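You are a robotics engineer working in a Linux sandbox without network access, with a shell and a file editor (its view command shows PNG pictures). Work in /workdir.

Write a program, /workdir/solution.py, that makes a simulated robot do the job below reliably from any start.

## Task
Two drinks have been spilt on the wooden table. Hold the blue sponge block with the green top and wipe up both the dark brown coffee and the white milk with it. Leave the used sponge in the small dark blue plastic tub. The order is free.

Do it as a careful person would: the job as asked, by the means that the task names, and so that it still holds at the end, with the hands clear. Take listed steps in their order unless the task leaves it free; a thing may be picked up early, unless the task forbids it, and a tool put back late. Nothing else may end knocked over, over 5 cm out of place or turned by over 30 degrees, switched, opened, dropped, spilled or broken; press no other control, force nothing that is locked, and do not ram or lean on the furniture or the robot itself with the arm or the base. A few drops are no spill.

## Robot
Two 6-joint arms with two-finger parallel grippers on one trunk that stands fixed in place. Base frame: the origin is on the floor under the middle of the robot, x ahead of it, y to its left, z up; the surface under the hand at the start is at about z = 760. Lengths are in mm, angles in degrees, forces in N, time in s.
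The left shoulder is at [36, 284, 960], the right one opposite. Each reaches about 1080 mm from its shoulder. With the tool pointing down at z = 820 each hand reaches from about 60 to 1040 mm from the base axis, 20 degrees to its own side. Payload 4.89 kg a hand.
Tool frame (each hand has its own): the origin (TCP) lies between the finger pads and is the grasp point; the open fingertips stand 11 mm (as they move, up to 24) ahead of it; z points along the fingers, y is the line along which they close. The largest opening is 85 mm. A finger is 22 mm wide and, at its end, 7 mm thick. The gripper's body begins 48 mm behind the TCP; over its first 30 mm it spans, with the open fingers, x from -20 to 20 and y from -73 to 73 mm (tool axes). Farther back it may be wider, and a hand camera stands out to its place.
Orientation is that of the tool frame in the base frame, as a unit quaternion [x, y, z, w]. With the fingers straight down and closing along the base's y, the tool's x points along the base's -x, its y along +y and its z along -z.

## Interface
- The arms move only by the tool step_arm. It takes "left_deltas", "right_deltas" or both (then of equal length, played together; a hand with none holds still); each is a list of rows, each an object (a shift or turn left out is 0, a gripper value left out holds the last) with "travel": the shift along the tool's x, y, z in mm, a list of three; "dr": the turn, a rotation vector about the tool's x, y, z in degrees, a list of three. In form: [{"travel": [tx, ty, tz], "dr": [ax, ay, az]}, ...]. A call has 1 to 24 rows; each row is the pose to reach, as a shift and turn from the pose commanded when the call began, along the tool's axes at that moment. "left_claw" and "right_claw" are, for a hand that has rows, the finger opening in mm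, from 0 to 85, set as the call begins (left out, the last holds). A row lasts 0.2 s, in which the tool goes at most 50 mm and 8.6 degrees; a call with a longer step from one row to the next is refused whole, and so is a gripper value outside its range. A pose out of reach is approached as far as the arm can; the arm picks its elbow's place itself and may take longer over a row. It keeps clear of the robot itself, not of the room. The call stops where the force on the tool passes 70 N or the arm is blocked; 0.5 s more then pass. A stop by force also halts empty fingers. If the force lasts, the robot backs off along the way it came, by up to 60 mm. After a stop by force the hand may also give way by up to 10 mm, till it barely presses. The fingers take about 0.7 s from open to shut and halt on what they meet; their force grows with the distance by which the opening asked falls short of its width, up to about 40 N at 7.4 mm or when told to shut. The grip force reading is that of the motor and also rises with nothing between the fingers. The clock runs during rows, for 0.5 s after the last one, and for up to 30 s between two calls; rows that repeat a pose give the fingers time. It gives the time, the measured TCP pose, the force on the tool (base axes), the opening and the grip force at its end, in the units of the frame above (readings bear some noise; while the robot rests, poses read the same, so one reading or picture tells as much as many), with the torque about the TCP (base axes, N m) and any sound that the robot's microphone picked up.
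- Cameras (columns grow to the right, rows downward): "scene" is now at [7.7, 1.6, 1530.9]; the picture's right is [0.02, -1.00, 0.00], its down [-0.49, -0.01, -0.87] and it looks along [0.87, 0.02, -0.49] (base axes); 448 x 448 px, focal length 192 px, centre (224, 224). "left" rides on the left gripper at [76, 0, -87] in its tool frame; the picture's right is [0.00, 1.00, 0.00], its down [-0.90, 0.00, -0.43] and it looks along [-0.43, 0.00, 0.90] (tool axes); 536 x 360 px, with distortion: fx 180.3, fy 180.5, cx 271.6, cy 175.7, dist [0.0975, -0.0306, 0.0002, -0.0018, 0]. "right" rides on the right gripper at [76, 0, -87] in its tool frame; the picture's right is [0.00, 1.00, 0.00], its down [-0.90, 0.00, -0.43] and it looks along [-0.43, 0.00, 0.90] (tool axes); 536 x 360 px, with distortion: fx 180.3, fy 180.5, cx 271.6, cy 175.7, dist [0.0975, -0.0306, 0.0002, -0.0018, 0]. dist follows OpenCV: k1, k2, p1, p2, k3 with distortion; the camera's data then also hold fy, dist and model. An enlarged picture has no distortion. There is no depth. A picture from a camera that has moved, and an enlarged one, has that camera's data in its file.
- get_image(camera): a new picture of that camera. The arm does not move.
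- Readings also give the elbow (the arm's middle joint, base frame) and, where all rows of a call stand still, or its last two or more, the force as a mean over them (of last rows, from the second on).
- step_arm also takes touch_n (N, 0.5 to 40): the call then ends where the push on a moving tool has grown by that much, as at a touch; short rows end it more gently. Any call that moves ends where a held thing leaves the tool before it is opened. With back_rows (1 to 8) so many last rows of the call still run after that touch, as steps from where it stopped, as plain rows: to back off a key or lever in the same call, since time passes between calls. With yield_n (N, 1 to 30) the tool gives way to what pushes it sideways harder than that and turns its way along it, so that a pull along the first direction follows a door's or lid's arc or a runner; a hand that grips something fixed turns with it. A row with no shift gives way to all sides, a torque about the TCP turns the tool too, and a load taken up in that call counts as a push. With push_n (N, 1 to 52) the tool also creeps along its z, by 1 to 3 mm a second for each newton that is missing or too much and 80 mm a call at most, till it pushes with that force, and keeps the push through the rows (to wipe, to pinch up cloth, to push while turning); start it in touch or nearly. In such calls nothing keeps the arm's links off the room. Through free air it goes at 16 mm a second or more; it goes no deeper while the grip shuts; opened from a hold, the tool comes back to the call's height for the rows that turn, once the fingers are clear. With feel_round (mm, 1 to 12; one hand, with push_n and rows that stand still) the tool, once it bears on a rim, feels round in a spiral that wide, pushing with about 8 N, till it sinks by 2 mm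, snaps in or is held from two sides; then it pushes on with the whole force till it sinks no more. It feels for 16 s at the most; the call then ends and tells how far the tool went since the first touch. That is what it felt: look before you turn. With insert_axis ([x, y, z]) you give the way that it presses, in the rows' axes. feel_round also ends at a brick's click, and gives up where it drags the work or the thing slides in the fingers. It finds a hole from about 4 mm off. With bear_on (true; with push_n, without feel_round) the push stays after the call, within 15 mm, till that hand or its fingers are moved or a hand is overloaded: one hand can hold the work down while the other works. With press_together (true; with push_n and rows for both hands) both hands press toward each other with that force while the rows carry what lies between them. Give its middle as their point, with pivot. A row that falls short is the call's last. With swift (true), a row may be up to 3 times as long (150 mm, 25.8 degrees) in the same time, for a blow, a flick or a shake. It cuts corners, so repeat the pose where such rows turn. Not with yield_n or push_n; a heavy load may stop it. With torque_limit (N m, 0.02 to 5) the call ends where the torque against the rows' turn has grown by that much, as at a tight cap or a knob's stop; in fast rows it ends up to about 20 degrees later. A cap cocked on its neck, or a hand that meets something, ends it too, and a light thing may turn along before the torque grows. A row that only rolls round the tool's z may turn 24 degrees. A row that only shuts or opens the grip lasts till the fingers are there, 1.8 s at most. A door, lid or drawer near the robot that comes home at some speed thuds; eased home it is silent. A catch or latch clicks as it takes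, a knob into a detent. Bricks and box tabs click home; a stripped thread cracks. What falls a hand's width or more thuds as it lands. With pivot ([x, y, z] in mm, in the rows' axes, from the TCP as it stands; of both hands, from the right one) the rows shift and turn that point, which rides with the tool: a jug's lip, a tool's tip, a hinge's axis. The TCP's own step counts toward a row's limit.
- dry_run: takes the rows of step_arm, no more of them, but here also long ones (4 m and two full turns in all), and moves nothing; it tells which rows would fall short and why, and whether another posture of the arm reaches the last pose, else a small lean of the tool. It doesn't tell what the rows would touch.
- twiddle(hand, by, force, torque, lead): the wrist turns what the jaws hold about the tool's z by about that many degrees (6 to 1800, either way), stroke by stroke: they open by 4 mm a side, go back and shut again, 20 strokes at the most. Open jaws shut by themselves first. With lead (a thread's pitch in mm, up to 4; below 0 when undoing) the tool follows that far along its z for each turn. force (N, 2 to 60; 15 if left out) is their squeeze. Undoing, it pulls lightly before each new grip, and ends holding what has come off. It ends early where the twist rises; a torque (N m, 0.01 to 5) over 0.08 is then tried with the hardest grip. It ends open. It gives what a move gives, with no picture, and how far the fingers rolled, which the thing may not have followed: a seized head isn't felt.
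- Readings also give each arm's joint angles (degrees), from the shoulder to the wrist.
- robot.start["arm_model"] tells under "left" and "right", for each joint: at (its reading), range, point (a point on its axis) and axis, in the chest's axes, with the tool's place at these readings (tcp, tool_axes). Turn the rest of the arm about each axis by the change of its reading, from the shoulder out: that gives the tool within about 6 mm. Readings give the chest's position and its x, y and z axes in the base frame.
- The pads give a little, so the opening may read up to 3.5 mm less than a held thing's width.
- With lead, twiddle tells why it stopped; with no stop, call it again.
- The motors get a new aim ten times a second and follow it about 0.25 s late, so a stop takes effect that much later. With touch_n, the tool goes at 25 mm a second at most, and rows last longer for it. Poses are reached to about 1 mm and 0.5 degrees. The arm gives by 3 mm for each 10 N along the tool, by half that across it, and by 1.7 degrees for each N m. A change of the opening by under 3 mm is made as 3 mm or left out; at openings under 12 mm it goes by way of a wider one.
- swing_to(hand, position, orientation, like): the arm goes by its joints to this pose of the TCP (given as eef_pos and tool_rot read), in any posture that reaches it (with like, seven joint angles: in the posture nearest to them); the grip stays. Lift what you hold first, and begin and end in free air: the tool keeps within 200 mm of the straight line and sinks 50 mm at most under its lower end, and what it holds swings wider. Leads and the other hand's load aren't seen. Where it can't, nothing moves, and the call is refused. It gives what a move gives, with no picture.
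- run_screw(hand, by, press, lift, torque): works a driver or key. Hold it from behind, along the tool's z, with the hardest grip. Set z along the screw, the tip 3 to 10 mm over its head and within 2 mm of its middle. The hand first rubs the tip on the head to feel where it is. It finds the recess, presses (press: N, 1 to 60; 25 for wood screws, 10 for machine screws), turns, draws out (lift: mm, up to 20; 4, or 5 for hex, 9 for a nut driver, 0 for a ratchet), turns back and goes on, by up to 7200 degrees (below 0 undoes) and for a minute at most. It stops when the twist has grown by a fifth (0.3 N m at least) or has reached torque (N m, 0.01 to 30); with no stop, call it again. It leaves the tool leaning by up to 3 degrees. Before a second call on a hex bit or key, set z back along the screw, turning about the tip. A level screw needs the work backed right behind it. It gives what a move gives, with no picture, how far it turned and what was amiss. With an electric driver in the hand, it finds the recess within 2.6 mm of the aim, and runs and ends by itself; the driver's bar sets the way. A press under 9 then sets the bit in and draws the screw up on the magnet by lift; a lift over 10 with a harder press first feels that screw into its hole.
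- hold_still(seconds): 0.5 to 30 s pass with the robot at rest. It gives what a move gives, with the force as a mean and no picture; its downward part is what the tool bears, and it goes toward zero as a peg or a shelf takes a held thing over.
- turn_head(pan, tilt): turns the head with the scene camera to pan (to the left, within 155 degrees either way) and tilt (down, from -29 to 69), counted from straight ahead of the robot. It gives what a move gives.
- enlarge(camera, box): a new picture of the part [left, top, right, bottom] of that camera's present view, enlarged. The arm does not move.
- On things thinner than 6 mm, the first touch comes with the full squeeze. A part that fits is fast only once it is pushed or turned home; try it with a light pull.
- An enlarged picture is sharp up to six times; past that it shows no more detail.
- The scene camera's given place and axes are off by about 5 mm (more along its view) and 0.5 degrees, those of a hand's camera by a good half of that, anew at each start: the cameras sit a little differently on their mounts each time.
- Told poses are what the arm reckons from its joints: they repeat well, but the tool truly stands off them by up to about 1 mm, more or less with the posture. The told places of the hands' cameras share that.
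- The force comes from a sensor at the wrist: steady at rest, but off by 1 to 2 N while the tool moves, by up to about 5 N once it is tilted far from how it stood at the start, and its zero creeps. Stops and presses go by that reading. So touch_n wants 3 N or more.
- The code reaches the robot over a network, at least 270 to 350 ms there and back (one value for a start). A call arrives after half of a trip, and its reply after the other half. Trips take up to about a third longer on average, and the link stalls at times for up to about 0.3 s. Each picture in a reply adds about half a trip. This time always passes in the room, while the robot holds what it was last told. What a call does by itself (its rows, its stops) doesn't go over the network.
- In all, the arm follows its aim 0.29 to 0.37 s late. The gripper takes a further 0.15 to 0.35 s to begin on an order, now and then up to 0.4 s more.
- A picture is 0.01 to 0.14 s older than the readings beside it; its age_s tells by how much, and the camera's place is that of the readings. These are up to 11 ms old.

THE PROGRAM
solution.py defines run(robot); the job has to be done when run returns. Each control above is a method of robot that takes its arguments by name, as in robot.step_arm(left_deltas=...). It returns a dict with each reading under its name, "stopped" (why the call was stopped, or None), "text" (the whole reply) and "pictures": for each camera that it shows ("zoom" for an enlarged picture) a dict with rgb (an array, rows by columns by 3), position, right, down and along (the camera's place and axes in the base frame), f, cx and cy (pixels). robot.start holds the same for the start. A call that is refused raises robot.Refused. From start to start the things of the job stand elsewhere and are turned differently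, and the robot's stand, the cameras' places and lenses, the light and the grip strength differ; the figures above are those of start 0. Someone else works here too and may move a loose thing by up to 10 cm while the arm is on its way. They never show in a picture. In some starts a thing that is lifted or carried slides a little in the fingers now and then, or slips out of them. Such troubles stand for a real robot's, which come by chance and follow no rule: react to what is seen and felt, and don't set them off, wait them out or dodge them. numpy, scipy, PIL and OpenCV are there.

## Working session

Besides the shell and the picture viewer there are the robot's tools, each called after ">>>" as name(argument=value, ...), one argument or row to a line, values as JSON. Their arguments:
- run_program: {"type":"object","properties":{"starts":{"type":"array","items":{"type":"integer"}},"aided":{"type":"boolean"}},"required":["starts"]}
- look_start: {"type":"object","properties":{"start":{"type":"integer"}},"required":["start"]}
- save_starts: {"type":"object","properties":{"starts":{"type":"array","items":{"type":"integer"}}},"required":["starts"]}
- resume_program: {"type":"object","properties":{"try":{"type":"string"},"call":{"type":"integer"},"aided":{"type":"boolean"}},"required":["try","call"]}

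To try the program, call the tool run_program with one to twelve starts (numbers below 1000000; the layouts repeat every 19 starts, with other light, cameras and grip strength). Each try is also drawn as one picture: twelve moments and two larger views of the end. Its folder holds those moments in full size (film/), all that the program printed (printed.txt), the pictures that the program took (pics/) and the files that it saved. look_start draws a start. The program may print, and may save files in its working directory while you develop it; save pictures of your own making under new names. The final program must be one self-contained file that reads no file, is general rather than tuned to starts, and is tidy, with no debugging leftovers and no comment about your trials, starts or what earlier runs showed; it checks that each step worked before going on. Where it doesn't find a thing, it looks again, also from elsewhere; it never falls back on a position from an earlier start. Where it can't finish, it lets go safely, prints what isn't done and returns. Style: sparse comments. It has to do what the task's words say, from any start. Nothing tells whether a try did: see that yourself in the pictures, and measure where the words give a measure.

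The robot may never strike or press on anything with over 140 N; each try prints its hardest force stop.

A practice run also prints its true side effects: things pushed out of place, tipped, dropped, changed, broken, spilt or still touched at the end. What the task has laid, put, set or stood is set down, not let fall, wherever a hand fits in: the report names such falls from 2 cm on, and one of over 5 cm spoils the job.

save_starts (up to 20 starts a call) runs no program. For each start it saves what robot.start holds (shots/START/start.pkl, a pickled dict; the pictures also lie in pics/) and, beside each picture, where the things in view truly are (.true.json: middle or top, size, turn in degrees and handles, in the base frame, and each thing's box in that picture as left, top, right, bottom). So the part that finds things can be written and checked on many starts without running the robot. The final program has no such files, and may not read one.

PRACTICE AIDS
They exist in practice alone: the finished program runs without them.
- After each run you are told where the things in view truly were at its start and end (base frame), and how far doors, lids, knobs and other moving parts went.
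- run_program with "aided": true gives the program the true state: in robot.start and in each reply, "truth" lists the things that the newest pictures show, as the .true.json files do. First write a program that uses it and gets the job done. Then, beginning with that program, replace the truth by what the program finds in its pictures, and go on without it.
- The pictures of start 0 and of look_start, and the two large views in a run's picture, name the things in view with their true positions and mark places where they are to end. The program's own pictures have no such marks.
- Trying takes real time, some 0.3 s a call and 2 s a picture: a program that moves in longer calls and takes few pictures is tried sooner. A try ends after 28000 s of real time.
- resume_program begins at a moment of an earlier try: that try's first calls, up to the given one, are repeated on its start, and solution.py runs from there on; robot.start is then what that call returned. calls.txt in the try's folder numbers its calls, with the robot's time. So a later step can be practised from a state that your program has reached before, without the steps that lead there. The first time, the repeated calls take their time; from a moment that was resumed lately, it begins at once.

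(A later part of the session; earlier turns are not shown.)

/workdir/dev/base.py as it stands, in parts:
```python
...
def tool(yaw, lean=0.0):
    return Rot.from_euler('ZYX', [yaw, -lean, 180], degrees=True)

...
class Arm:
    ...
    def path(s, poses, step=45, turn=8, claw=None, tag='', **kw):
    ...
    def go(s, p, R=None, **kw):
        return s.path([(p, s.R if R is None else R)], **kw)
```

View /workdir/m.png

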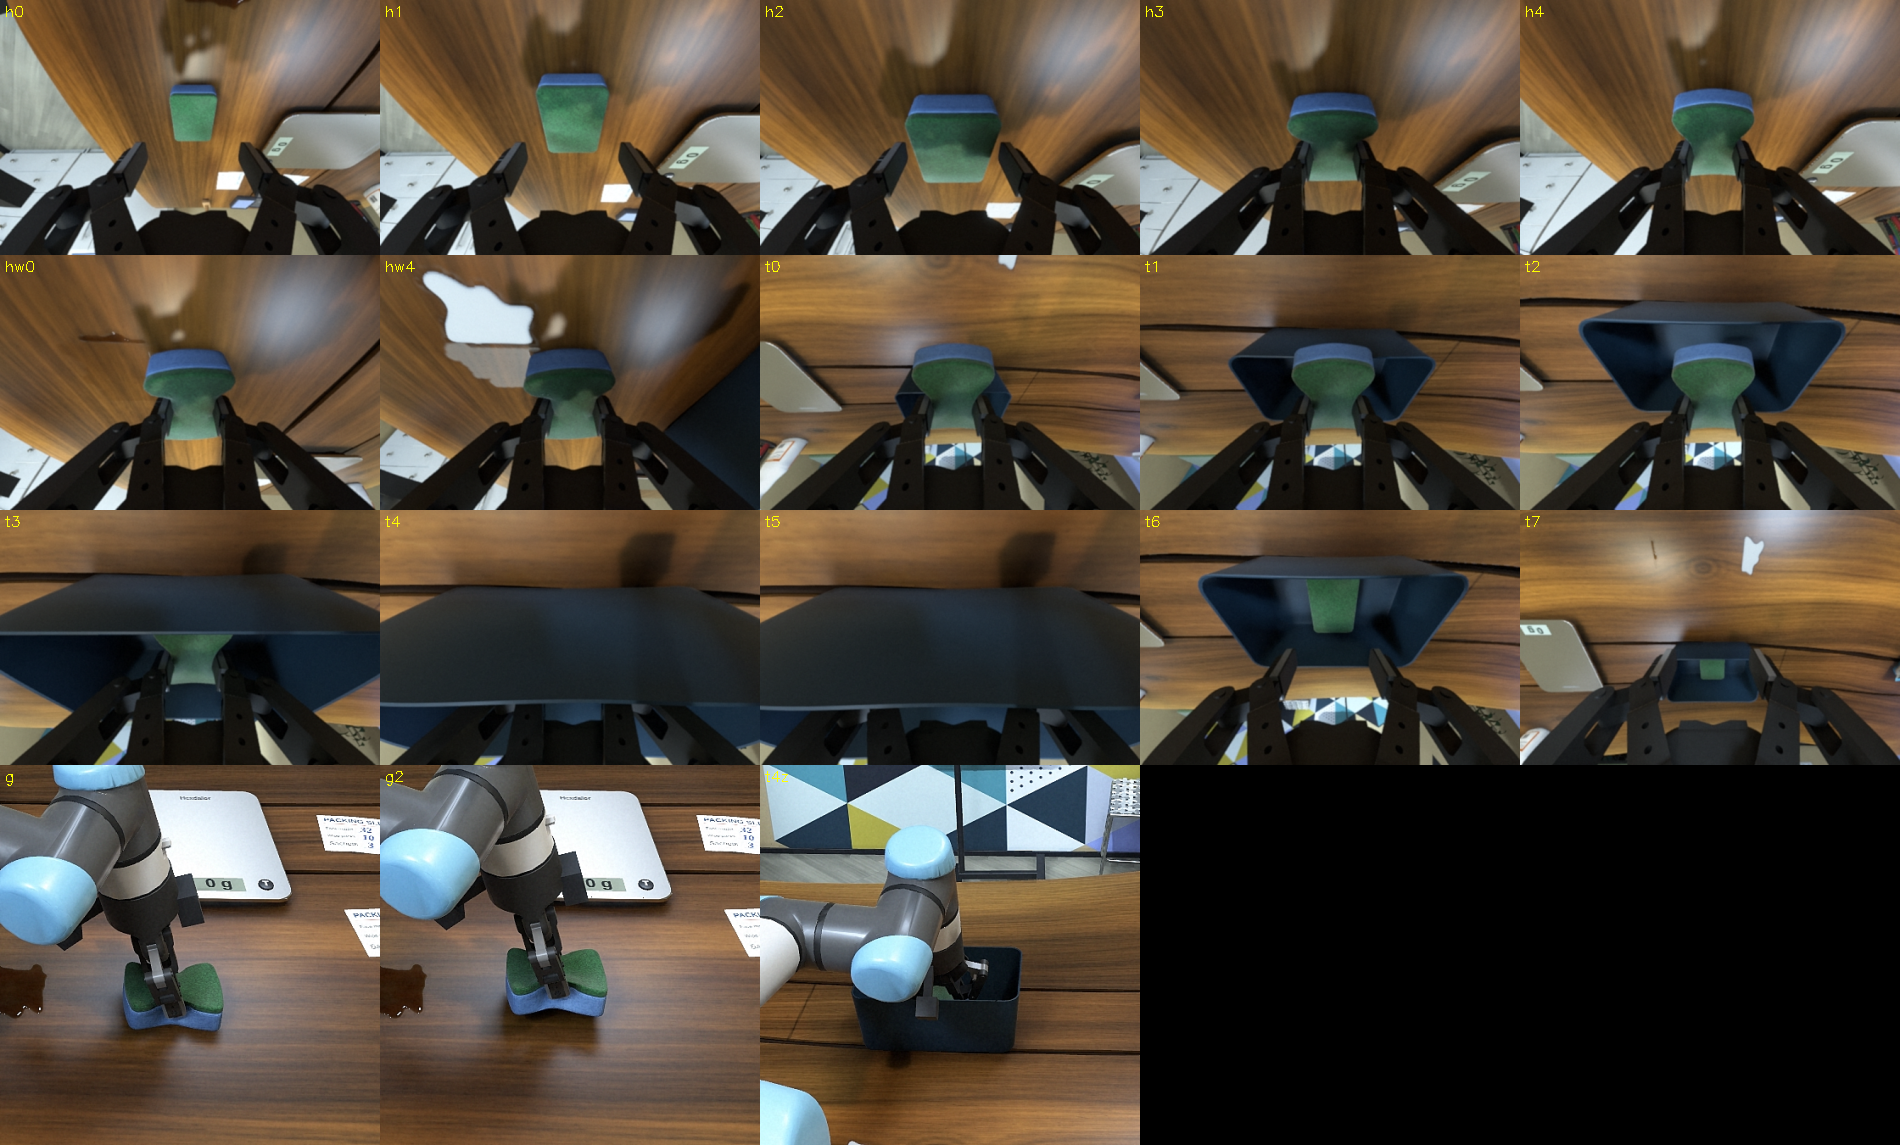

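View /workdir/m2.png

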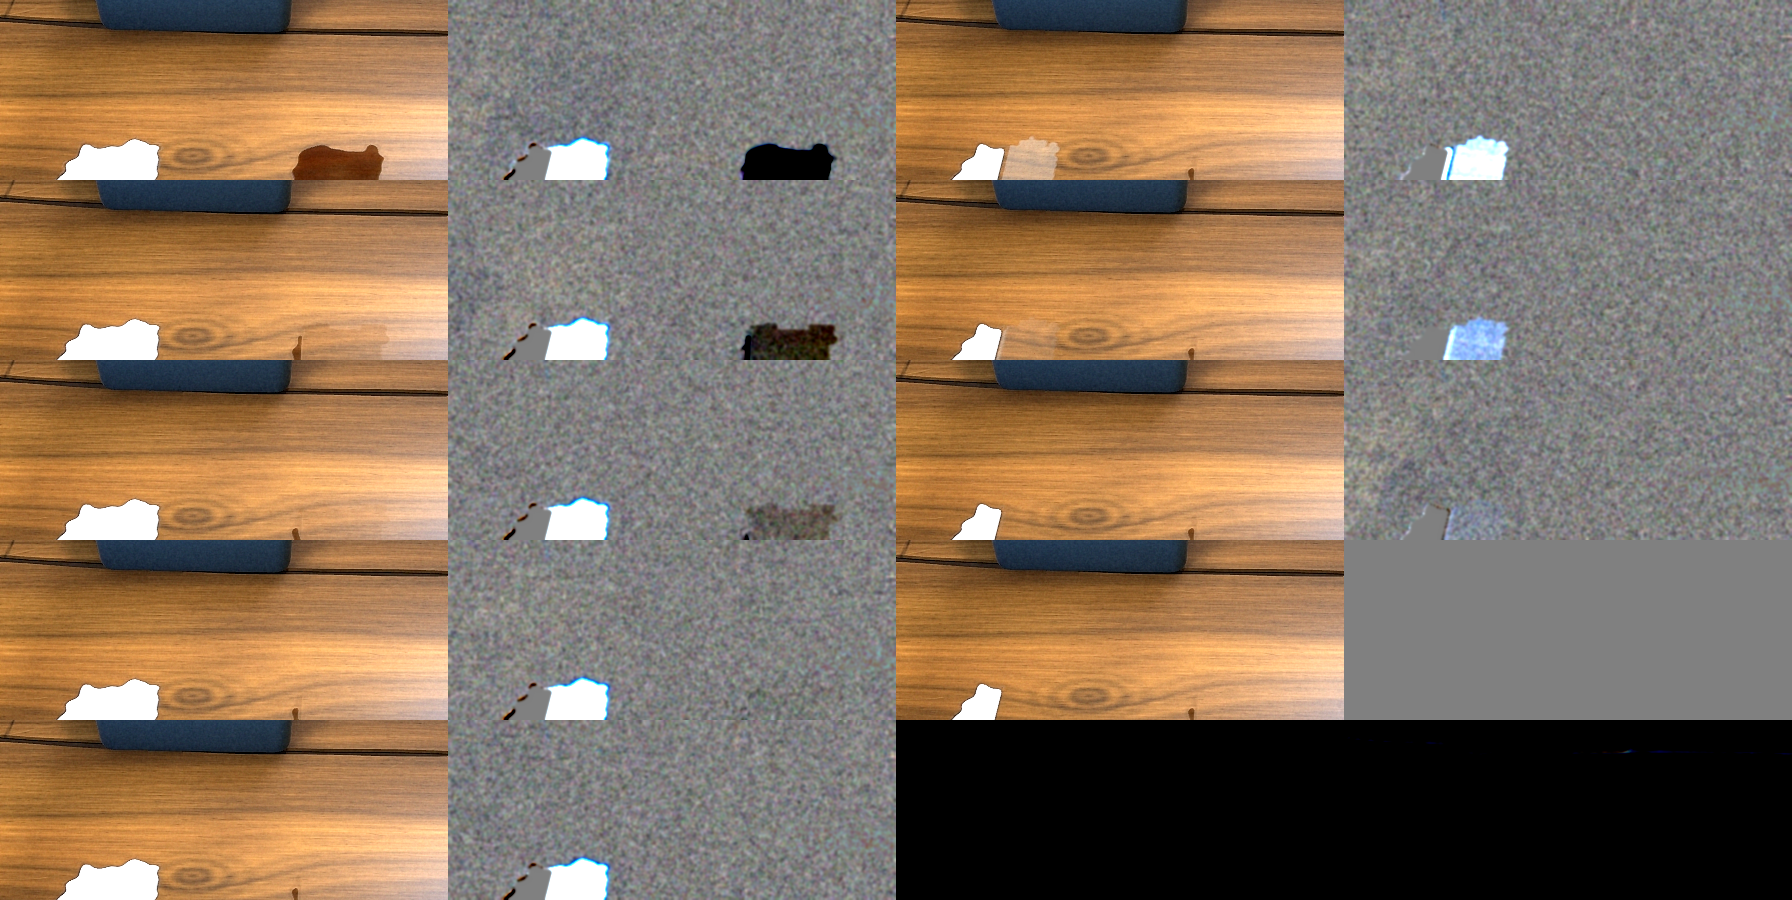

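```bash
cd /workdir; cat dev/base.py - > solution.py <<'EOF'

def run(robot):
    np.set_printoptions(precision=1, suppress=True)
    L, Rr = Arm(robot, 'left'), Arm(robot, 'right')
    T = {}
    def truth(r):
        for t in r.get('truth', []):
            if 'centre' not in t: continue
            old = T.get(t['name'])
            if t['name'] == 'sponge' or ('tub' in t['name'] and old != t) or (old and old != t and 'wipe' not in t['name']): print('   truth', t)
            T[t['name']] = t
        return r
    def proj(c, P):
        d = np.array(P) - c['position']; z = d @ c['along']
        return np.array([c['cx'] + c['f']*(d @ c['right'])/z, c['cy'] + c['f']*(d @ c['down'])/z])
    def hand(): return truth(robot.get_image(camera='left'))
    def zoom(P, half):
        u = proj(cam, P); h = half*cam['f']/np.linalg.norm(np.array(P)-cam['position'])
        return truth(robot.enlarge(camera='scene', box=[int(u[0]-h), int(u[1]-h), int(u[0]+h), int(u[1]+h)]))
    park = [430,520,1060]
    Rr.go([430,-520,1060], tool(180)); L.go(park, tool(180))
    robot.turn_head(pan=0, tilt=45)
    cam = truth(robot.get_image(camera='scene'))['pictures']['scene']
    zoom([720,0,760], 600)
    for y in (-400, 0, 400): zoom([720,y,760], 300)
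    s0 = np.array(T['sponge']['centre'])
    L.go([s0[0]-20, s0[1]+250, 1000], tool(180, 10)); hand()
    L.go([min(s0[0]+150, 850), s0[1]+320, 1000], tool(180, -10)); hand()
    def sponge():
        t = T['sponge']; c = np.array(t['corners']); e = [c[1]-c[0], c[2]-c[1]]
        e = max(e, key=lambda v: np.hypot(*v[:2]))
        return np.array(t['centre']), np.degrees(np.arctan2(e[1], e[0])) % 180
    for up in (90, 40, 0):
        for _ in range(3):
            s, yaw = sponge(); R = tool(yaw, -18)
            u = R.apply([1,0,0]); u[2] = 0
            L.go(np.r_[s[:2], 792+up] + u*(4+up*.4), R, tag='to %d' % up, **({'touch_n': 5} if up == 0 else {})); hand()
            if np.linalg.norm(sponge()[0]-s) < 4: break
            print('MOVED'); L.go(L.p+[0,0,60])
    L.path([(L.p, L.R)]*3, claw=45, tag='grip'); hand()
    L.go(L.p+[0,0,30], tag='lift'); hand()
    R = tool(90, -18)
    for dy in (165, 360):
        x, y = s0[0], s0[1]+dy
        r = L.go([x-70,y-20,825], R, tag='over'); hand()
        if r['stopped']: return
        L.go([x-70,y-20,803], R, tag='over')
        L.go([x-70,y-20,780], R, tag='touch', touch_n=4)
        for k in range(2):
            p = L.p
            L.path([(p+[140,0,0], R), (p+[140,40,0], R), (p+[0,40,0], R), (p, R)], step=20, push_n=8, tag='wipe')
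        L.go(L.p+[0,0,30], tag='lift')
    r = L.go([s0[0]-100, 400, 850], R, tag='park'); hand(); zoom(s0+[0,260,-16], 200); zoom([720,0,760], 600)
    if r['stopped']: return
    for up, back in ((140, 120), (100, 0)):
        t = T['small plastic tub']; R = tool((t['yaw'] % 180)+90, -18); c = np.array(t['centre'])
        r = L.go([c[0]-5-back, c[1], 795+up], R, tag='tub'); hand()
        if r['stopped']: return
    t = T['small plastic tub']; R = tool((t['yaw'] % 180)+90, -18); c = np.array(t['centre'])
    L.go([c[0]-5, c[1], 895], R, tag='tub')
    L.go([c[0]-5, c[1], 780], R, tag='in', touch_n=3); hand()
    L.path([(L.p, L.R)]*3, claw=70, tag='open')
    L.go(L.p+[0,0,95], tag='up'); hand()
    L.go(park, tool(180)); zoom([720,0,760], 600)
EOF
```

```text
(no output)
```

>>> run_program(
  starts=[1,2,3,4,5,6,7,8,9,10,11,12],
  aided=true,
)

```text
start 1: the program ran to its end; ended at 90 s after 52 calls; force stops 0; side effects: none; picture: runs/005_start1/film.png
truly, at the start (base frame, mm): sponge middle [680.0, -270.0, 776.0]
truly, at the end (base frame, mm): sponge middle [953.0, 50.0, 779.0]; small plastic tub top [950.0, 50.0, 763.0], turned -90.0 degrees; wet wipe pack middle [634.0, 638.0, 785.0], turned -40.0 degrees; travel wipe sachet middle [653.0, 688.0, 815.0], turned -78.0 degrees; wet wipe pack middle [714.0, 709.0, 785.0], turned -37.0 degrees; travel wipe sachet middle [583.0, 816.0, 766.0], turned -126.0 degrees
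truly, parts that move: kitchen scale tare button slides from 0 (shut) to 2 (open) mm: -0 at the start, -0 to -0 on the way, -0 at the end
'sponge', 'centre': [834.0, 51.0, 920.0], 'corners': [[879.0, 20.0, 909.0], [878.0, 82.0, 908.0], [790.0, 80.0, 931.0], [791.0, 21.0, 932.0]], 'top_z': 937.0}
tub t 73.0 left [945.3  50.4 894.5] F [-0.3  1.   0.7] M [-0.1 -0.  -0. ] open 46.8 5.6 q [15.9, 68.1, 0.0, 25.3, 110.6, 94.8, 15.1] None {"left joints allow a turn about the tool's z of": [190.0, -160.0]}
   truth {'name': 'sponge', 'centre': [954.0, 51.0, 880.0], 'corners': [[998.0, 21.0, 868.0], [998.0, 82.0, 867.0], [910.0, 81.0, 891.0], [911.0, 21.0, 892.0]], 'top_z': 896.0}
tub t 74.8 left [944.6  49.8 895.3] F [-0.3  0.9  1.2] M [-0.1  0.  -0. ] open 46.8 5.3 q [15.9, 68.0, 0.0, 25.5, 110.7, 94.9, 15.1] None {"left joints allow a turn about the tool's z of": [190.0, -160.0]}
in t 80.2 left [945.3  49.7 792.4] F [-1.   1.1  1.9] M [-0.1 -0.1 -0. ] open 46.8 6.1 q [15.9, 72.6, 0.0, 31.3, 121.1, 94.9, 15.1] stopped in row 3 (left hand): the force on the tool changed by as much as was asked; the commanded pose now lies on the row's line, as far along as the tool got {"left joints allow a turn about the tool's z of": [190.0, -160.0], 'stopped in row 3 (left hand)': "the force on the tool changed by as much as was asked; the commanded pose now lies on the row's line, as far along as the tool got"}
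   truth {'name': 'sponge', 'centre': [954.0, 50.0, 779.0], 'corners': [[998.0, 20.0, 766.0], [998.0, 81.0, 766.0], [910.0, 80.0, 792.0], [911.0, 20.0, 792.0]], 'top_z': 796.0}
open t 82.9 left [945.1  49.7 792.6] F [-0.7  0.8  1.1] M [-0.1 -0.1 -0. ] open 70.0 0.1 q [15.9, 72.5, 0.0, 31.4, 121.1, 94.9, 15.1] None {'left_mean force': [-0.7, 0.8, 1.28], 'right_mean force': [0.32, -0.45, 0.05], "left joints allow a turn about the tool's z of": [190.0, -160.0]}
up t 84.5 left [945.4  49.3 887.3] F [-0.7  0.8  1.2] M [-0.1 -0.1 -0. ] open 70.0 0.0 q [15.9, 68.4, 0.0, 25.8, 111.4, 94.9, 15.1] None {"left joints allow a turn about the tool's z of": [190.0, -160.0]}
   truth {'name': 'sponge', 'centre': [953.0, 50.0, 779.0], 'corners': [[998.0, 20.0, 780.0], [998.0, 80.0, 792.0], [908.0, 80.0, 792.0], [909.0, 20.0, 792.0]], 'top_z': 795.0}
 t 89.7 left [ 427.   519.1 1057.6] F [0.5 0.  0.2] M [0.  0.1 0. ] open 70.0 0.1 q [-36.0, -18.0, 0.0, 117.5, 99.5, 89.6, -35.8] None {"left joints allow a turn about the tool's z of": [140.0, -210.0]}
   truth {'name': 'sponge', 'centre': [953.0, 50.0, 779.0], 'corners': [[998.0, 20.0, 780.0], [998.0, 80.0, 792.0], [908.0, 80.0, 792.0], [909.0, 20.0, 792.0]], 'top_z': 795.0}

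start 2: the program ran to its end; ended at 85 s after 52 calls; force stops 0; side effects: none; picture: runs/005_start2/film.png
truly, at the start (base frame, mm): sponge middle [580.0, -220.0, 776.0]; kitchen scale tare button middle [754.0, -355.0, 779.0], slid to -0.0 (shut 0.0, open 2.0)
truly, at the end (base frame, mm): sponge middle [852.0, 100.0, 779.0]; small plastic tub top [850.0, 100.0, 763.0], turned -90.0 degrees; wet wipe pack middle [534.0, 688.0, 785.0], turned -40.0 degrees; travel wipe sachet middle [553.0, 738.0, 815.0], turned -78.0 degrees; rubber stamp middle [640.0, -700.0, 799.0], turned -80.0 degrees; wet wipe pack middle [702.0, 709.0, 836.0], turned -7.0 degrees; packing card middle [700.0, -510.0, 760.0], turned -86.0 degrees; wet wipe pack middle [614.0, 759.0, 785.0], turned -37.0 degrees
truly, parts that move: kitchen scale tare button slides from 0 (shut) to 2 (open) mm: -0 at the start, -0 to -0 on the way, -0 at the end
nge', 'centre': [733.0, 100.0, 915.0], 'corners': [[777.0, 69.0, 902.0], [777.0, 131.0, 902.0], [689.0, 129.0, 927.0], [692.0, 68.0, 902.0]], 'top_z': 931.0}
tub t 67.7 left [845.  100.3 894.4] F [ 0.8 -0.5  0.2] M [0.1 0.1 0. ] open 45.5 5.3 q [14.3, 47.2, 0.0, 65.8, 130.1, 94.1, 13.6] None {"left joints allow a turn about the tool's z of": [180.0, -160.0]}
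   truth {'name': 'sponge', 'centre': [852.0, 100.0, 877.0], 'corners': [[896.0, 69.0, 864.0], [896.0, 132.0, 863.0], [808.0, 130.0, 889.0], [811.0, 68.0, 865.0]], 'top_z': 894.0}
tub t 69.3 left [844.4 100.1 895.3] F [ 1.2 -1.3 -0.4] M [0.2 0.1 0.1] open 45.5 5.8 q [14.3, 46.9, 0.0, 66.5, 131.3, 94.3, 13.6] None {"left joints allow a turn about the tool's z of": [180.0, -160.0]}
in t 74.7 left [844.9  99.9 794. ] F [ 1.1 -0.3  1.3] M [0.1 0.1 0. ] open 45.5 6.0 q [14.3, 54.0, 0.0, 69.5, 141.4, 94.3, 13.6] stopped in row 3 (left hand): the force on the tool changed by as much as was asked; the commanded pose now lies on the row's line, as far along as the tool got {"left joints allow a turn about the tool's z of": [180.0, -160.0], 'stopped in row 3 (left hand)': "the force on the tool changed by as much as was asked; the commanded pose now lies on the row's line, as far along as the tool got"}
   truth {'name': 'sponge', 'centre': [853.0, 100.0, 779.0], 'corners': [[897.0, 70.0, 766.0], [897.0, 131.0, 766.0], [809.0, 130.0, 792.0], [811.0, 69.0, 767.0]], 'top_z': 796.0}
open t 77.3 left [845.   99.9 794.3] F [ 1.4 -0.3  0. ] M [0.  0.2 0. ] open 70.8 0.0 q [14.3, 54.0, 0.0, 69.5, 141.4, 94.3, 13.6] None {'left_mean force': [1.52, -0.6, 0.51], 'right_mean force': [-0.13, -0.4, 0.03], "left joints allow a turn about the tool's z of": [180.0, -160.0]}
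up t 78.8 left [845.4  99.  889.3] F [ 1.2 -1.  -0.4] M [0.1 0.1 0. ] open 70.8 0.1 q [14.5, 47.6, 0.0, 66.0, 131.0, 94.7, 13.6] None {"left joints allow a turn about the tool's z of": [180.0, -160.0]}
   truth {'name': 'sponge', 'centre': [852.0, 100.0, 779.0], 'corners': [[897.0, 70.0, 792.0], [897.0, 130.0, 780.0], [808.0, 131.0, 792.0], [807.0, 71.0, 792.0]], 'top_z': 795.0}
 t 83.9 left [ 428.6  520.1 1058.6] F [-0.1 -0.3  0.5] M [ 0. -0.  0.] open 70.8 0.1 q [-36.0, -17.7, 0.0, 117.1, 99.3, 89.6, -36.0] None {"left joints allow a turn about the tool's z of": [140.0, -210.0]}
   truth {'name': 'sponge', 'centre': [852.0, 100.0, 779.0], 'corners': [[897.0, 70.0, 792.0], [897.0, 130.0, 780.0], [808.0, 131.0, 792.0], [807.0, 71.0, 792.0]], 'top_z': 795.0}

start 3: the program ran to its end; ended at 91 s after 52 calls; force stops 0; side effects: none; picture: runs/005_start3/film.png
truly, at the start (base frame, mm): sponge middle [580.0, -170.0, 776.0]; kitchen scale tare button middle [754.0, -305.0, 779.0], slid to -0.0 (shut 0.0, open 2.0)
truly, at the end (base frame, mm): sponge middle [852.0, 150.0, 779.0]; small plastic tub top [850.0, 150.0, 763.0], turned -90.0 degrees; wet wipe pack middle [534.0, 738.0, 785.0], turned -40.0 degrees; rubber stamp middle [640.0, -650.0, 799.0], turned -80.0 degrees; travel wipe sachet middle [553.0, 788.0, 815.0], turned -78.0 degrees; packing card middle [700.0, -460.0, 760.0], turned -86.0 degrees; wet wipe pack middle [702.0, 759.0, 836.0], turned -7.0 degrees; wet wipe pack middle [614.0, 809.0, 785.0], turned -37.0 degrees
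truly, parts that move: kitchen scale tare button slides from 0 (shut) to 2 (open) mm: -0 at the start, -0 to -0 on the way, -0 at the end
0, 915.0], 'corners': [[776.0, 121.0, 903.0], [776.0, 183.0, 903.0], [688.0, 181.0, 927.0], [690.0, 120.0, 902.0]], 'top_z': 932.0}
tub t 74.5 left [844.8 150.5 895.6] F [ 0.2  0.3 -0.5] M [-0.1  0.  -0. ] open 46.5 5.2 q [10.6, 44.6, 0.0, 70.7, 132.8, 93.3, 10.5] None {"left joints allow a turn about the tool's z of": [180.0, -160.0]}
   truth {'name': 'sponge', 'centre': [852.0, 151.0, 878.0], 'corners': [[896.0, 120.0, 865.0], [895.0, 182.0, 865.0], [807.0, 180.0, 889.0], [810.0, 119.0, 865.0]], 'top_z': 895.0}
tub t 77.0 left [844.6 148.5 894. ] F [-0.7 -0.1 -0.7] M [ 0.  -0.1 -0. ] open 46.5 5.4 q [10.7, 44.7, 0.0, 70.8, 133.3, 93.2, 10.1] None {"left joints allow a turn about the tool's z of": [180.0, -160.0]}
in t 82.3 left [845.6 150.3 794.9] F [-0.2 -0.7  0.4] M [ 0.1 -0.1  0. ] open 46.5 6.1 q [10.6, 51.8, 0.0, 73.8, 143.4, 93.2, 10.0] stopped in row 3 (left hand): the force on the tool changed by as much as was asked; the commanded pose now lies on the row's line, as far along as the tool got {"left joints allow a turn about the tool's z of": [180.0, -160.0], 'stopped in row 3 (left hand)': "the force on the tool changed by as much as was asked; the commanded pose now lies on the row's line, as far along as the tool got"}
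   truth {'name': 'sponge', 'centre': [853.0, 150.0, 779.0], 'corners': [[897.0, 120.0, 766.0], [897.0, 181.0, 766.0], [809.0, 180.0, 792.0], [810.0, 119.0, 767.0]], 'top_z': 796.0}
open t 84.9 left [845.6 150.2 795.2] F [-0.3  0.5 -0.9] M [-0.1 -0.1 -0. ] open 70.3 0.1 q [10.8, 51.9, 0.0, 73.6, 143.2, 93.7, 10.0] None {'left_mean force': [-0.16, 0.17, -0.55], 'right_mean force': [-0.24, -0.17, -0.17], "left joints allow a turn about the tool's z of": [180.0, -160.0]}
up t 86.6 left [845.1 151.  889.5] F [ 0.2  0.2 -1. ] M [-0. -0. -0.] open 70.3 0.0 q [10.7, 45.0, 0.0, 71.0, 133.6, 93.7, 9.9] None {"left joints allow a turn about the tool's z of": [180.0, -160.0]}
   truth {'name': 'sponge', 'centre': [852.0, 150.0, 779.0], 'corners': [[897.0, 120.0, 780.0], [897.0, 180.0, 792.0], [807.0, 180.0, 792.0], [807.0, 120.0, 792.0]], 'top_z': 795.0}
 t 90.6 left [ 428.3  519.  1057.2] F [-0.3 -0.5  0.2] M [ 0.1 -0.1 -0. ] open 70.3 0.1 q [-35.8, -17.9, 0.0, 117.5, 99.7, 89.7, -35.7] None {"left joints allow a turn about the tool's z of": [140.0, -210.0]}
   truth {'name': 'sponge', 'centre': [852.0, 150.0, 779.0], 'corners': [[897.0, 120.0, 780.0], [897.0, 180.0, 792.0], [807.0, 180.0, 792.0], [807.0, 120.0, 792.0]], 'top_z': 795.0}

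start 4: the program ran to its end; ended at 86 s after 52 calls; force stops 0; side effects: none; picture: runs/005_start4/film.png
truly, at the start (base frame, mm): sponge middle [680.0, -170.0, 776.0]; small plastic tub middle [950.0, 150.0, 805.0], turned -90.0 degrees; kitchen scale tare button middle [854.0, -305.0, 779.0], slid to -0.0 (shut 0.0, open 2.0); wet wipe pack middle [634.0, 738.0, 785.0], turned -40.0 degrees; wet wipe pack middle [802.0, 759.0, 836.0], turned -7.0 degrees
truly, at the end (base frame, mm): sponge middle [951.0, 151.0, 779.0]; small plastic tub top [950.0, 150.0, 763.0], turned -90.0 degrees; wet wipe pack middle [634.0, 738.0, 785.0], turned -40.0 degrees; travel wipe sachet middle [653.0, 788.0, 815.0], turned -78.0 degrees; rubber stamp middle [740.0, -650.0, 799.0], turned -80.0 degrees
truly, parts that move: kitchen scale tare button slides from 0 (shut) to 2 (open) mm: -0 at the start, -0 to -0 on the way, -0 at the end
tre': [832.0, 149.0, 916.0], 'corners': [[876.0, 117.0, 904.0], [876.0, 179.0, 903.0], [788.0, 178.0, 927.0], [790.0, 117.0, 904.0]], 'top_z': 933.0}
tub t 69.8 left [944.8 150.6 895.5] F [-0.4  0.7 -0.8] M [-0.1 -0.1 -0. ] open 45.5 6.3 q [9.3, 59.1, 0.0, 43.2, 120.0, 92.7, 9.0] None {"left joints allow a turn about the tool's z of": [180.0, -160.0]}
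   truth {'name': 'sponge', 'centre': [953.0, 151.0, 877.0], 'corners': [[997.0, 120.0, 865.0], [996.0, 182.0, 863.0], [908.0, 181.0, 888.0], [911.0, 119.0, 864.0]], 'top_z': 894.0}
tub t 71.5 left [945.2 150.  895.3] F [-0.3  0.2 -0.3] M [-0.  -0.1  0. ] open 45.5 5.4 q [9.4, 59.1, 0.0, 43.2, 120.3, 92.7, 9.0] None {"left joints allow a turn about the tool's z of": [180.0, -160.0]}
in t 76.9 left [944.9 150.7 794.9] F [0.2 0.5 1.3] M [-0. -0. -0.] open 45.5 6.0 q [9.4, 64.8, 0.0, 47.2, 129.8, 93.2, 9.0] stopped in row 3 (left hand): the force on the tool changed by as much as was asked; the commanded pose now lies on the row's line, as far along as the tool got {"left joints allow a turn about the tool's z of": [180.0, -160.0], 'stopped in row 3 (left hand)': "the force on the tool changed by as much as was asked; the commanded pose now lies on the row's line, as far along as the tool got"}
   truth {'name': 'sponge', 'centre': [952.0, 151.0, 779.0], 'corners': [[997.0, 120.0, 767.0], [996.0, 182.0, 766.0], [909.0, 181.0, 782.0], [910.0, 120.0, 767.0]], 'top_z': 796.0}
open t 79.6 left [944.8 150.7 794.5] F [-0.1  0.   0. ] M [-0. -0.  0.] open 70.5 0.1 q [9.4, 64.8, 0.0, 47.2, 129.8, 93.2, 9.0] None {'left_mean force': [-0.16, 0.17, 0.18], 'right_mean force': [-0.24, 0.02, 0.39], "left joints allow a turn about the tool's z of": [180.0, -160.0]}
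up t 81.2 left [944.7 150.7 889.5] F [ 0.   0.1 -0.7] M [-0.  -0.1 -0. ] open 70.5 0.1 q [9.4, 59.4, 0.0, 43.4, 120.6, 93.2, 9.0] None {"left joints allow a turn about the tool's z of": [180.0, -160.0]}
   truth {'name': 'sponge', 'centre': [951.0, 151.0, 779.0], 'corners': [[996.0, 121.0, 780.0], [996.0, 181.0, 792.0], [906.0, 180.0, 792.0], [907.0, 120.0, 792.0]], 'top_z': 795.0}
 t 85.8 left [ 430.5  519.2 1061.4] F [-0.2 -0.2  0. ] M [ 0.  -0.1 -0. ] open 70.5 0.0 q [-35.5, -17.6, 0.0, 116.6, 99.2, 89.8, -35.7] None {"left joints allow a turn about the tool's z of": [140.0, -210.0]}
   truth {'name': 'sponge', 'centre': [951.0, 151.0, 779.0], 'corners': [[996.0, 121.0, 780.0], [996.0, 181.0, 792.0], [906.0, 180.0, 792.0], [907.0, 120.0, 792.0]], 'top_z': 795.0}

start 5: the program ran to its end; ended at 91 s after 52 calls; force stops 0; side effects: none; picture: runs/005_start5/film.png
truly, at the start (base frame, mm): sponge middle [730.0, -70.0, 776.0]; kitchen scale tare button middle [904.0, -205.0, 779.0], slid to -0.0 (shut 0.0, open 2.0)
truly, at the end (base frame, mm): sponge middle [1001.0, 248.0, 779.0]; small plastic tub top [1000.0, 250.0, 763.0], turned -90.0 degrees
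truly, parts that move: kitchen scale tare button slides from 0 (shut) to 2 (open) mm: -0 at the start, -0 to -0 on the way, -0 at the end
82.0, 250.0, 916.0], 'corners': [[927.0, 219.0, 904.0], [925.0, 282.0, 927.0], [837.0, 278.0, 927.0], [841.0, 216.0, 905.0]], 'top_z': 933.0}
tub t 73.8 left [994.5 249.6 895.9] F [-0.2  0.4  0.4] M [-0.1  0.  -0. ] open 46.4 5.1 q [2.4, 64.1, 0.0, 33.2, 115.3, 90.9, 2.4] None {"left joints allow a turn about the tool's z of": [170.0, -170.0]}
   truth {'name': 'sponge', 'centre': [1001.0, 249.0, 877.0], 'corners': [[1046.0, 219.0, 865.0], [1044.0, 281.0, 888.0], [956.0, 278.0, 888.0], [960.0, 216.0, 866.0]], 'top_z': 895.0}
tub t 76.3 left [995.6 250.1 894. ] F [-0.8 -0.2  0.5] M [ 0. -0.  0.] open 46.4 5.2 q [2.4, 64.4, 0.0, 33.0, 115.4, 90.8, 2.3] None {"left joints allow a turn about the tool's z of": [170.0, -170.0]}
in t 81.6 left [995.3 250.3 796.7] F [ 0.1 -0.1  2. ] M [0.  0.1 0. ] open 46.7 5.9 q [2.4, 69.1, 0.0, 38.0, 125.1, 90.7, 1.8] stopped in row 3 (left hand): the force on the tool changed by as much as was asked; the commanded pose now lies on the row's line, as far along as the tool got {"left joints allow a turn about the tool's z of": [170.0, -170.0], 'stopped in row 3 (left hand)': "the force on the tool changed by as much as was asked; the commanded pose now lies on the row's line, as far along as the tool got"}
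   truth {'name': 'sponge', 'centre': [1002.0, 250.0, 780.0], 'corners': [[1047.0, 220.0, 768.0], [1045.0, 282.0, 780.0], [957.0, 279.0, 792.0], [960.0, 218.0, 768.0]], 'top_z': 797.0}
open t 84.2 left [995.1 250.2 796.5] F [0.  0.  1.3] M [-0.   0.1  0. ] open 70.7 0.1 q [2.4, 69.1, 0.0, 38.1, 125.2, 90.7, 1.8] None {'left_mean force': [0.09, 0.16, 1.5], 'right_mean force': [-0.57, -0.32, 0.17], "left joints allow a turn about the tool's z of": [170.0, -170.0]}
up t 85.8 left [994.5 250.3 890.9] F [-0.8  0.3 -0.1] M [-0.1 -0.1 -0. ] open 70.7 0.0 q [2.4, 64.2, 0.0, 33.9, 116.0, 90.7, 1.8] None {"left joints allow a turn about the tool's z of": [170.0, -170.0]}
   truth {'name': 'sponge', 'centre': [1001.0, 248.0, 779.0], 'corners': [[1046.0, 218.0, 780.0], [1045.0, 278.0, 792.0], [955.0, 277.0, 766.0], [956.0, 217.0, 792.0]], 'top_z': 795.0}
 t 90.2 left [ 429.5  519.7 1058. ] F [0.5 0.4 0.3] M [-0.1  0.1  0. ] open 70.7 0.2 q [-36.0, -17.9, 0.0, 117.4, 99.9, 89.4, -36.0] None {"left joints allow a turn about the tool's z of": [140.0, -210.0]}
   truth {'name': 'sponge', 'centre': [1001.0, 248.0, 779.0], 'corners': [[1046.0, 218.0, 780.0], [1045.0, 278.0, 792.0], [955.0, 277.0, 766.0], [956.0, 217.0, 792.0]], 'top_z': 795.0}

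start 6: the program ran to its end; ended at 93 s after 52 calls; force stops 0; side effects: none; picture: runs/005_start6/film.png
truly, at the start (base frame, mm): sponge middle [630.0, -220.0, 776.0]
truly, at the end (base frame, mm): sponge middle [901.0, 100.0, 779.0]; small plastic tub top [900.0, 100.0, 763.0], turned -90.0 degrees; wet wipe pack middle [584.0, 688.0, 785.0], turned -40.0 degrees; travel wipe sachet middle [603.0, 738.0, 815.0], turned -78.0 degrees; rubber stamp middle [690.0, -700.0, 799.0], turned -80.0 degrees; wet wipe pack middle [664.0, 759.0, 785.0], turned -37.0 degrees; wet wipe pack middle [752.0, 709.0, 836.0], turned -7.0 degrees; packing card middle [750.0, -510.0, 760.0], turned -86.0 degrees
truly, parts that move: kitchen scale tare button slides from 0 (shut) to 2 (open) mm: -0 at the start, -0 to -0 on the way, -0 at the end
 [779.0, 98.0, 916.0], 'corners': [[823.0, 67.0, 904.0], [823.0, 129.0, 903.0], [735.0, 127.0, 928.0], [738.0, 66.0, 904.0]], 'top_z': 933.0}
tub t 76.0 left [895.3  99.6 895. ] F [-1.5  1.   0.6] M [-0.2 -0.2 -0. ] open 45.6 5.6 q [13.4, 54.1, 0.0, 52.8, 124.2, 93.8, 12.7] None {"left joints allow a turn about the tool's z of": [180.0, -160.0]}
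   truth {'name': 'sponge', 'centre': [901.0, 99.0, 875.0], 'corners': [[945.0, 68.0, 863.0], [945.0, 130.0, 887.0], [857.0, 129.0, 887.0], [859.0, 67.0, 863.0]], 'top_z': 892.0}
tub t 77.8 left [895.2  99.7 895. ] F [-0.7  0.8  0.3] M [-0.1 -0.1 -0. ] open 45.6 5.7 q [13.4, 54.0, 0.0, 53.1, 124.7, 93.9, 12.7] None {"left joints allow a turn about the tool's z of": [180.0, -160.0]}
in t 83.1 left [896.2 100.4 796.1] F [-0.4  0.8  1.3] M [-0.1 -0.  -0.1] open 45.6 6.9 q [13.5, 60.1, 0.0, 56.7, 134.6, 94.4, 12.6] stopped in row 3 (left hand): the force on the tool changed by as much as was asked; the commanded pose now lies on the row's line, as far along as the tool got {"left joints allow a turn about the tool's z of": [180.0, -160.0], 'stopped in row 3 (left hand)': "the force on the tool changed by as much as was asked; the commanded pose now lies on the row's line, as far along as the tool got"}
   truth {'name': 'sponge', 'centre': [902.0, 100.0, 779.0], 'corners': [[946.0, 70.0, 767.0], [946.0, 131.0, 766.0], [858.0, 130.0, 782.0], [860.0, 69.0, 767.0]], 'top_z': 796.0}
open t 85.9 left [895.9 100.4 795.9] F [ 0.1  0.3 -0.2] M [-0.1  0.  -0. ] open 70.7 0.1 q [13.5, 60.1, 0.0, 56.7, 134.7, 94.3, 12.6] None {'left_mean force': [0.04, 0.6, 0.27], 'right_mean force': [-0.21, 0.24, -0.2], "left joints allow a turn about the tool's z of": [180.0, -160.0]}
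up t 87.5 left [895.9 100.7 890.4] F [-0.1  0.3  0.1] M [-0.1  0.  -0. ] open 70.7 0.1 q [13.5, 54.2, 0.0, 53.5, 125.5, 94.3, 12.6] None {"left joints allow a turn about the tool's z of": [180.0, -160.0]}
   truth {'name': 'sponge', 'centre': [901.0, 100.0, 779.0], 'corners': [[946.0, 70.0, 792.0], [946.0, 130.0, 766.0], [856.0, 131.0, 792.0], [856.0, 71.0, 792.0]], 'top_z': 795.0}
 t 92.0 left [ 428.9  518.2 1059.8] F [ 0.2  0.1 -0.3] M [ 0.   0.1 -0. ] open 70.7 0.0 q [-35.8, -18.0, 0.0, 117.2, 99.4, 89.6, -35.8] None {"left joints allow a turn about the tool's z of": [140.0, -210.0]}
   truth {'name': 'sponge', 'centre': [901.0, 100.0, 779.0], 'corners': [[946.0, 70.0, 792.0], [946.0, 130.0, 766.0], [856.0, 131.0, 792.0], [856.0, 71.0, 792.0]], 'top_z': 795.0}

start 7: the program ran to its end; ended at 87 s after 52 calls; force stops 0; side effects: none; picture: runs/005_start7/film.png
truly, at the start (base frame, mm): sponge middle [630.0, -120.0, 776.0]; small plastic tub middle [900.0, 200.0, 805.0], turned -90.0 degrees; kitchen scale tare button middle [804.0, -255.0, 779.0], slid to -0.0 (shut 0.0, open 2.0)
truly, at the end (base frame, mm): sponge middle [902.0, 201.0, 779.0]; small plastic tub top [900.0, 200.0, 763.0], turned -90.0 degrees; rubber stamp middle [690.0, -600.0, 799.0], turned -80.0 degrees; wet wipe pack middle [584.0, 788.0, 785.0], turned -40.0 degrees; travel wipe sachet middle [603.0, 838.0, 815.0], turned -78.0 degrees
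truly, parts that move: kitchen scale tare button slides from 0 (shut) to 2 (open) mm: -0 at the start, -0 to -0 on the way, -0 at the end
, 'centre': [783.0, 200.0, 918.0], 'corners': [[827.0, 169.0, 906.0], [827.0, 231.0, 905.0], [739.0, 230.0, 929.0], [742.0, 168.0, 906.0]], 'top_z': 935.0}
tub t 70.2 left [894.4 200.7 893.5] F [ 0.1 -0.7 -0.1] M [0.1 0.  0. ] open 45.9 5.6 q [6.3, 49.0, 0.0, 62.7, 129.2, 91.8, 5.9] None {"left joints allow a turn about the tool's z of": [180.0, -170.0]}
   truth {'name': 'sponge', 'centre': [903.0, 202.0, 877.0], 'corners': [[946.0, 170.0, 865.0], [947.0, 232.0, 864.0], [858.0, 231.0, 888.0], [861.0, 170.0, 865.0]], 'top_z': 894.0}
tub t 71.9 left [895.3 199.8 896.4] F [ 0.2 -0.8  0. ] M [0.1 0.  0. ] open 45.9 4.9 q [6.4, 48.8, 0.0, 62.9, 130.0, 91.9, 6.0] None {"left joints allow a turn about the tool's z of": [180.0, -160.0]}
in t 77.3 left [895.5 200.4 794. ] F [-0.2 -0.9  1.5] M [0.1 0.  0. ] open 46.5 6.9 q [6.4, 55.8, 0.0, 65.8, 139.5, 92.2, 6.0] stopped in row 3 (left hand): the force on the tool changed by as much as was asked; the commanded pose now lies on the row's line, as far along as the tool got {"left joints allow a turn about the tool's z of": [180.0, -160.0], 'stopped in row 3 (left hand)': "the force on the tool changed by as much as was asked; the commanded pose now lies on the row's line, as far along as the tool got"}
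   truth {'name': 'sponge', 'centre': [904.0, 201.0, 779.0], 'corners': [[948.0, 171.0, 766.0], [948.0, 232.0, 767.0], [860.0, 231.0, 792.0], [861.0, 170.0, 767.0]], 'top_z': 796.0}
open t 80.1 left [895.3 200.3 794.5] F [ 0.  -1.   0.1] M [0.1 0.  0. ] open 70.5 0.1 q [6.4, 55.7, 0.0, 65.8, 139.4, 92.1, 6.0] None {'left_mean force': [-0.04, -1.04, 0.44], 'right_mean force': [0.0, -0.26, 0.13], "left joints allow a turn about the tool's z of": [180.0, -160.0]}
up t 81.7 left [894.7 200.5 888.7] F [-0.2 -0.4  0. ] M [ 0. -0.  0.] open 70.5 0.0 q [6.4, 49.3, 0.0, 63.0, 130.2, 92.1, 6.0] None {"left joints allow a turn about the tool's z of": [180.0, -160.0]}
   truth {'name': 'sponge', 'centre': [902.0, 201.0, 779.0], 'corners': [[947.0, 171.0, 792.0], [947.0, 231.0, 780.0], [858.0, 231.0, 792.0], [857.0, 171.0, 792.0]], 'top_z': 795.0}
 t 86.0 left [ 429.2  518.2 1059.6] F [ 0.4 -0.2  0.2] M [ 0.   0.1 -0. ] open 70.5 0.0 q [-35.6, -17.6, 0.0, 116.9, 99.2, 89.7, -35.6] None {"left joints allow a turn about the tool's z of": [140.0, -210.0]}
   truth {'name': 'sponge', 'centre': [902.0, 201.0, 779.0], 'corners': [[947.0, 171.0, 792.0], [947.0, 231.0, 780.0], [858.0, 231.0, 792.0], [857.0, 171.0, 792.0]], 'top_z': 795.0}

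start 8: the program ran to its end; ended at 92 s after 52 calls; force stops 0; side effects: none; picture: runs/005_start8/film.png
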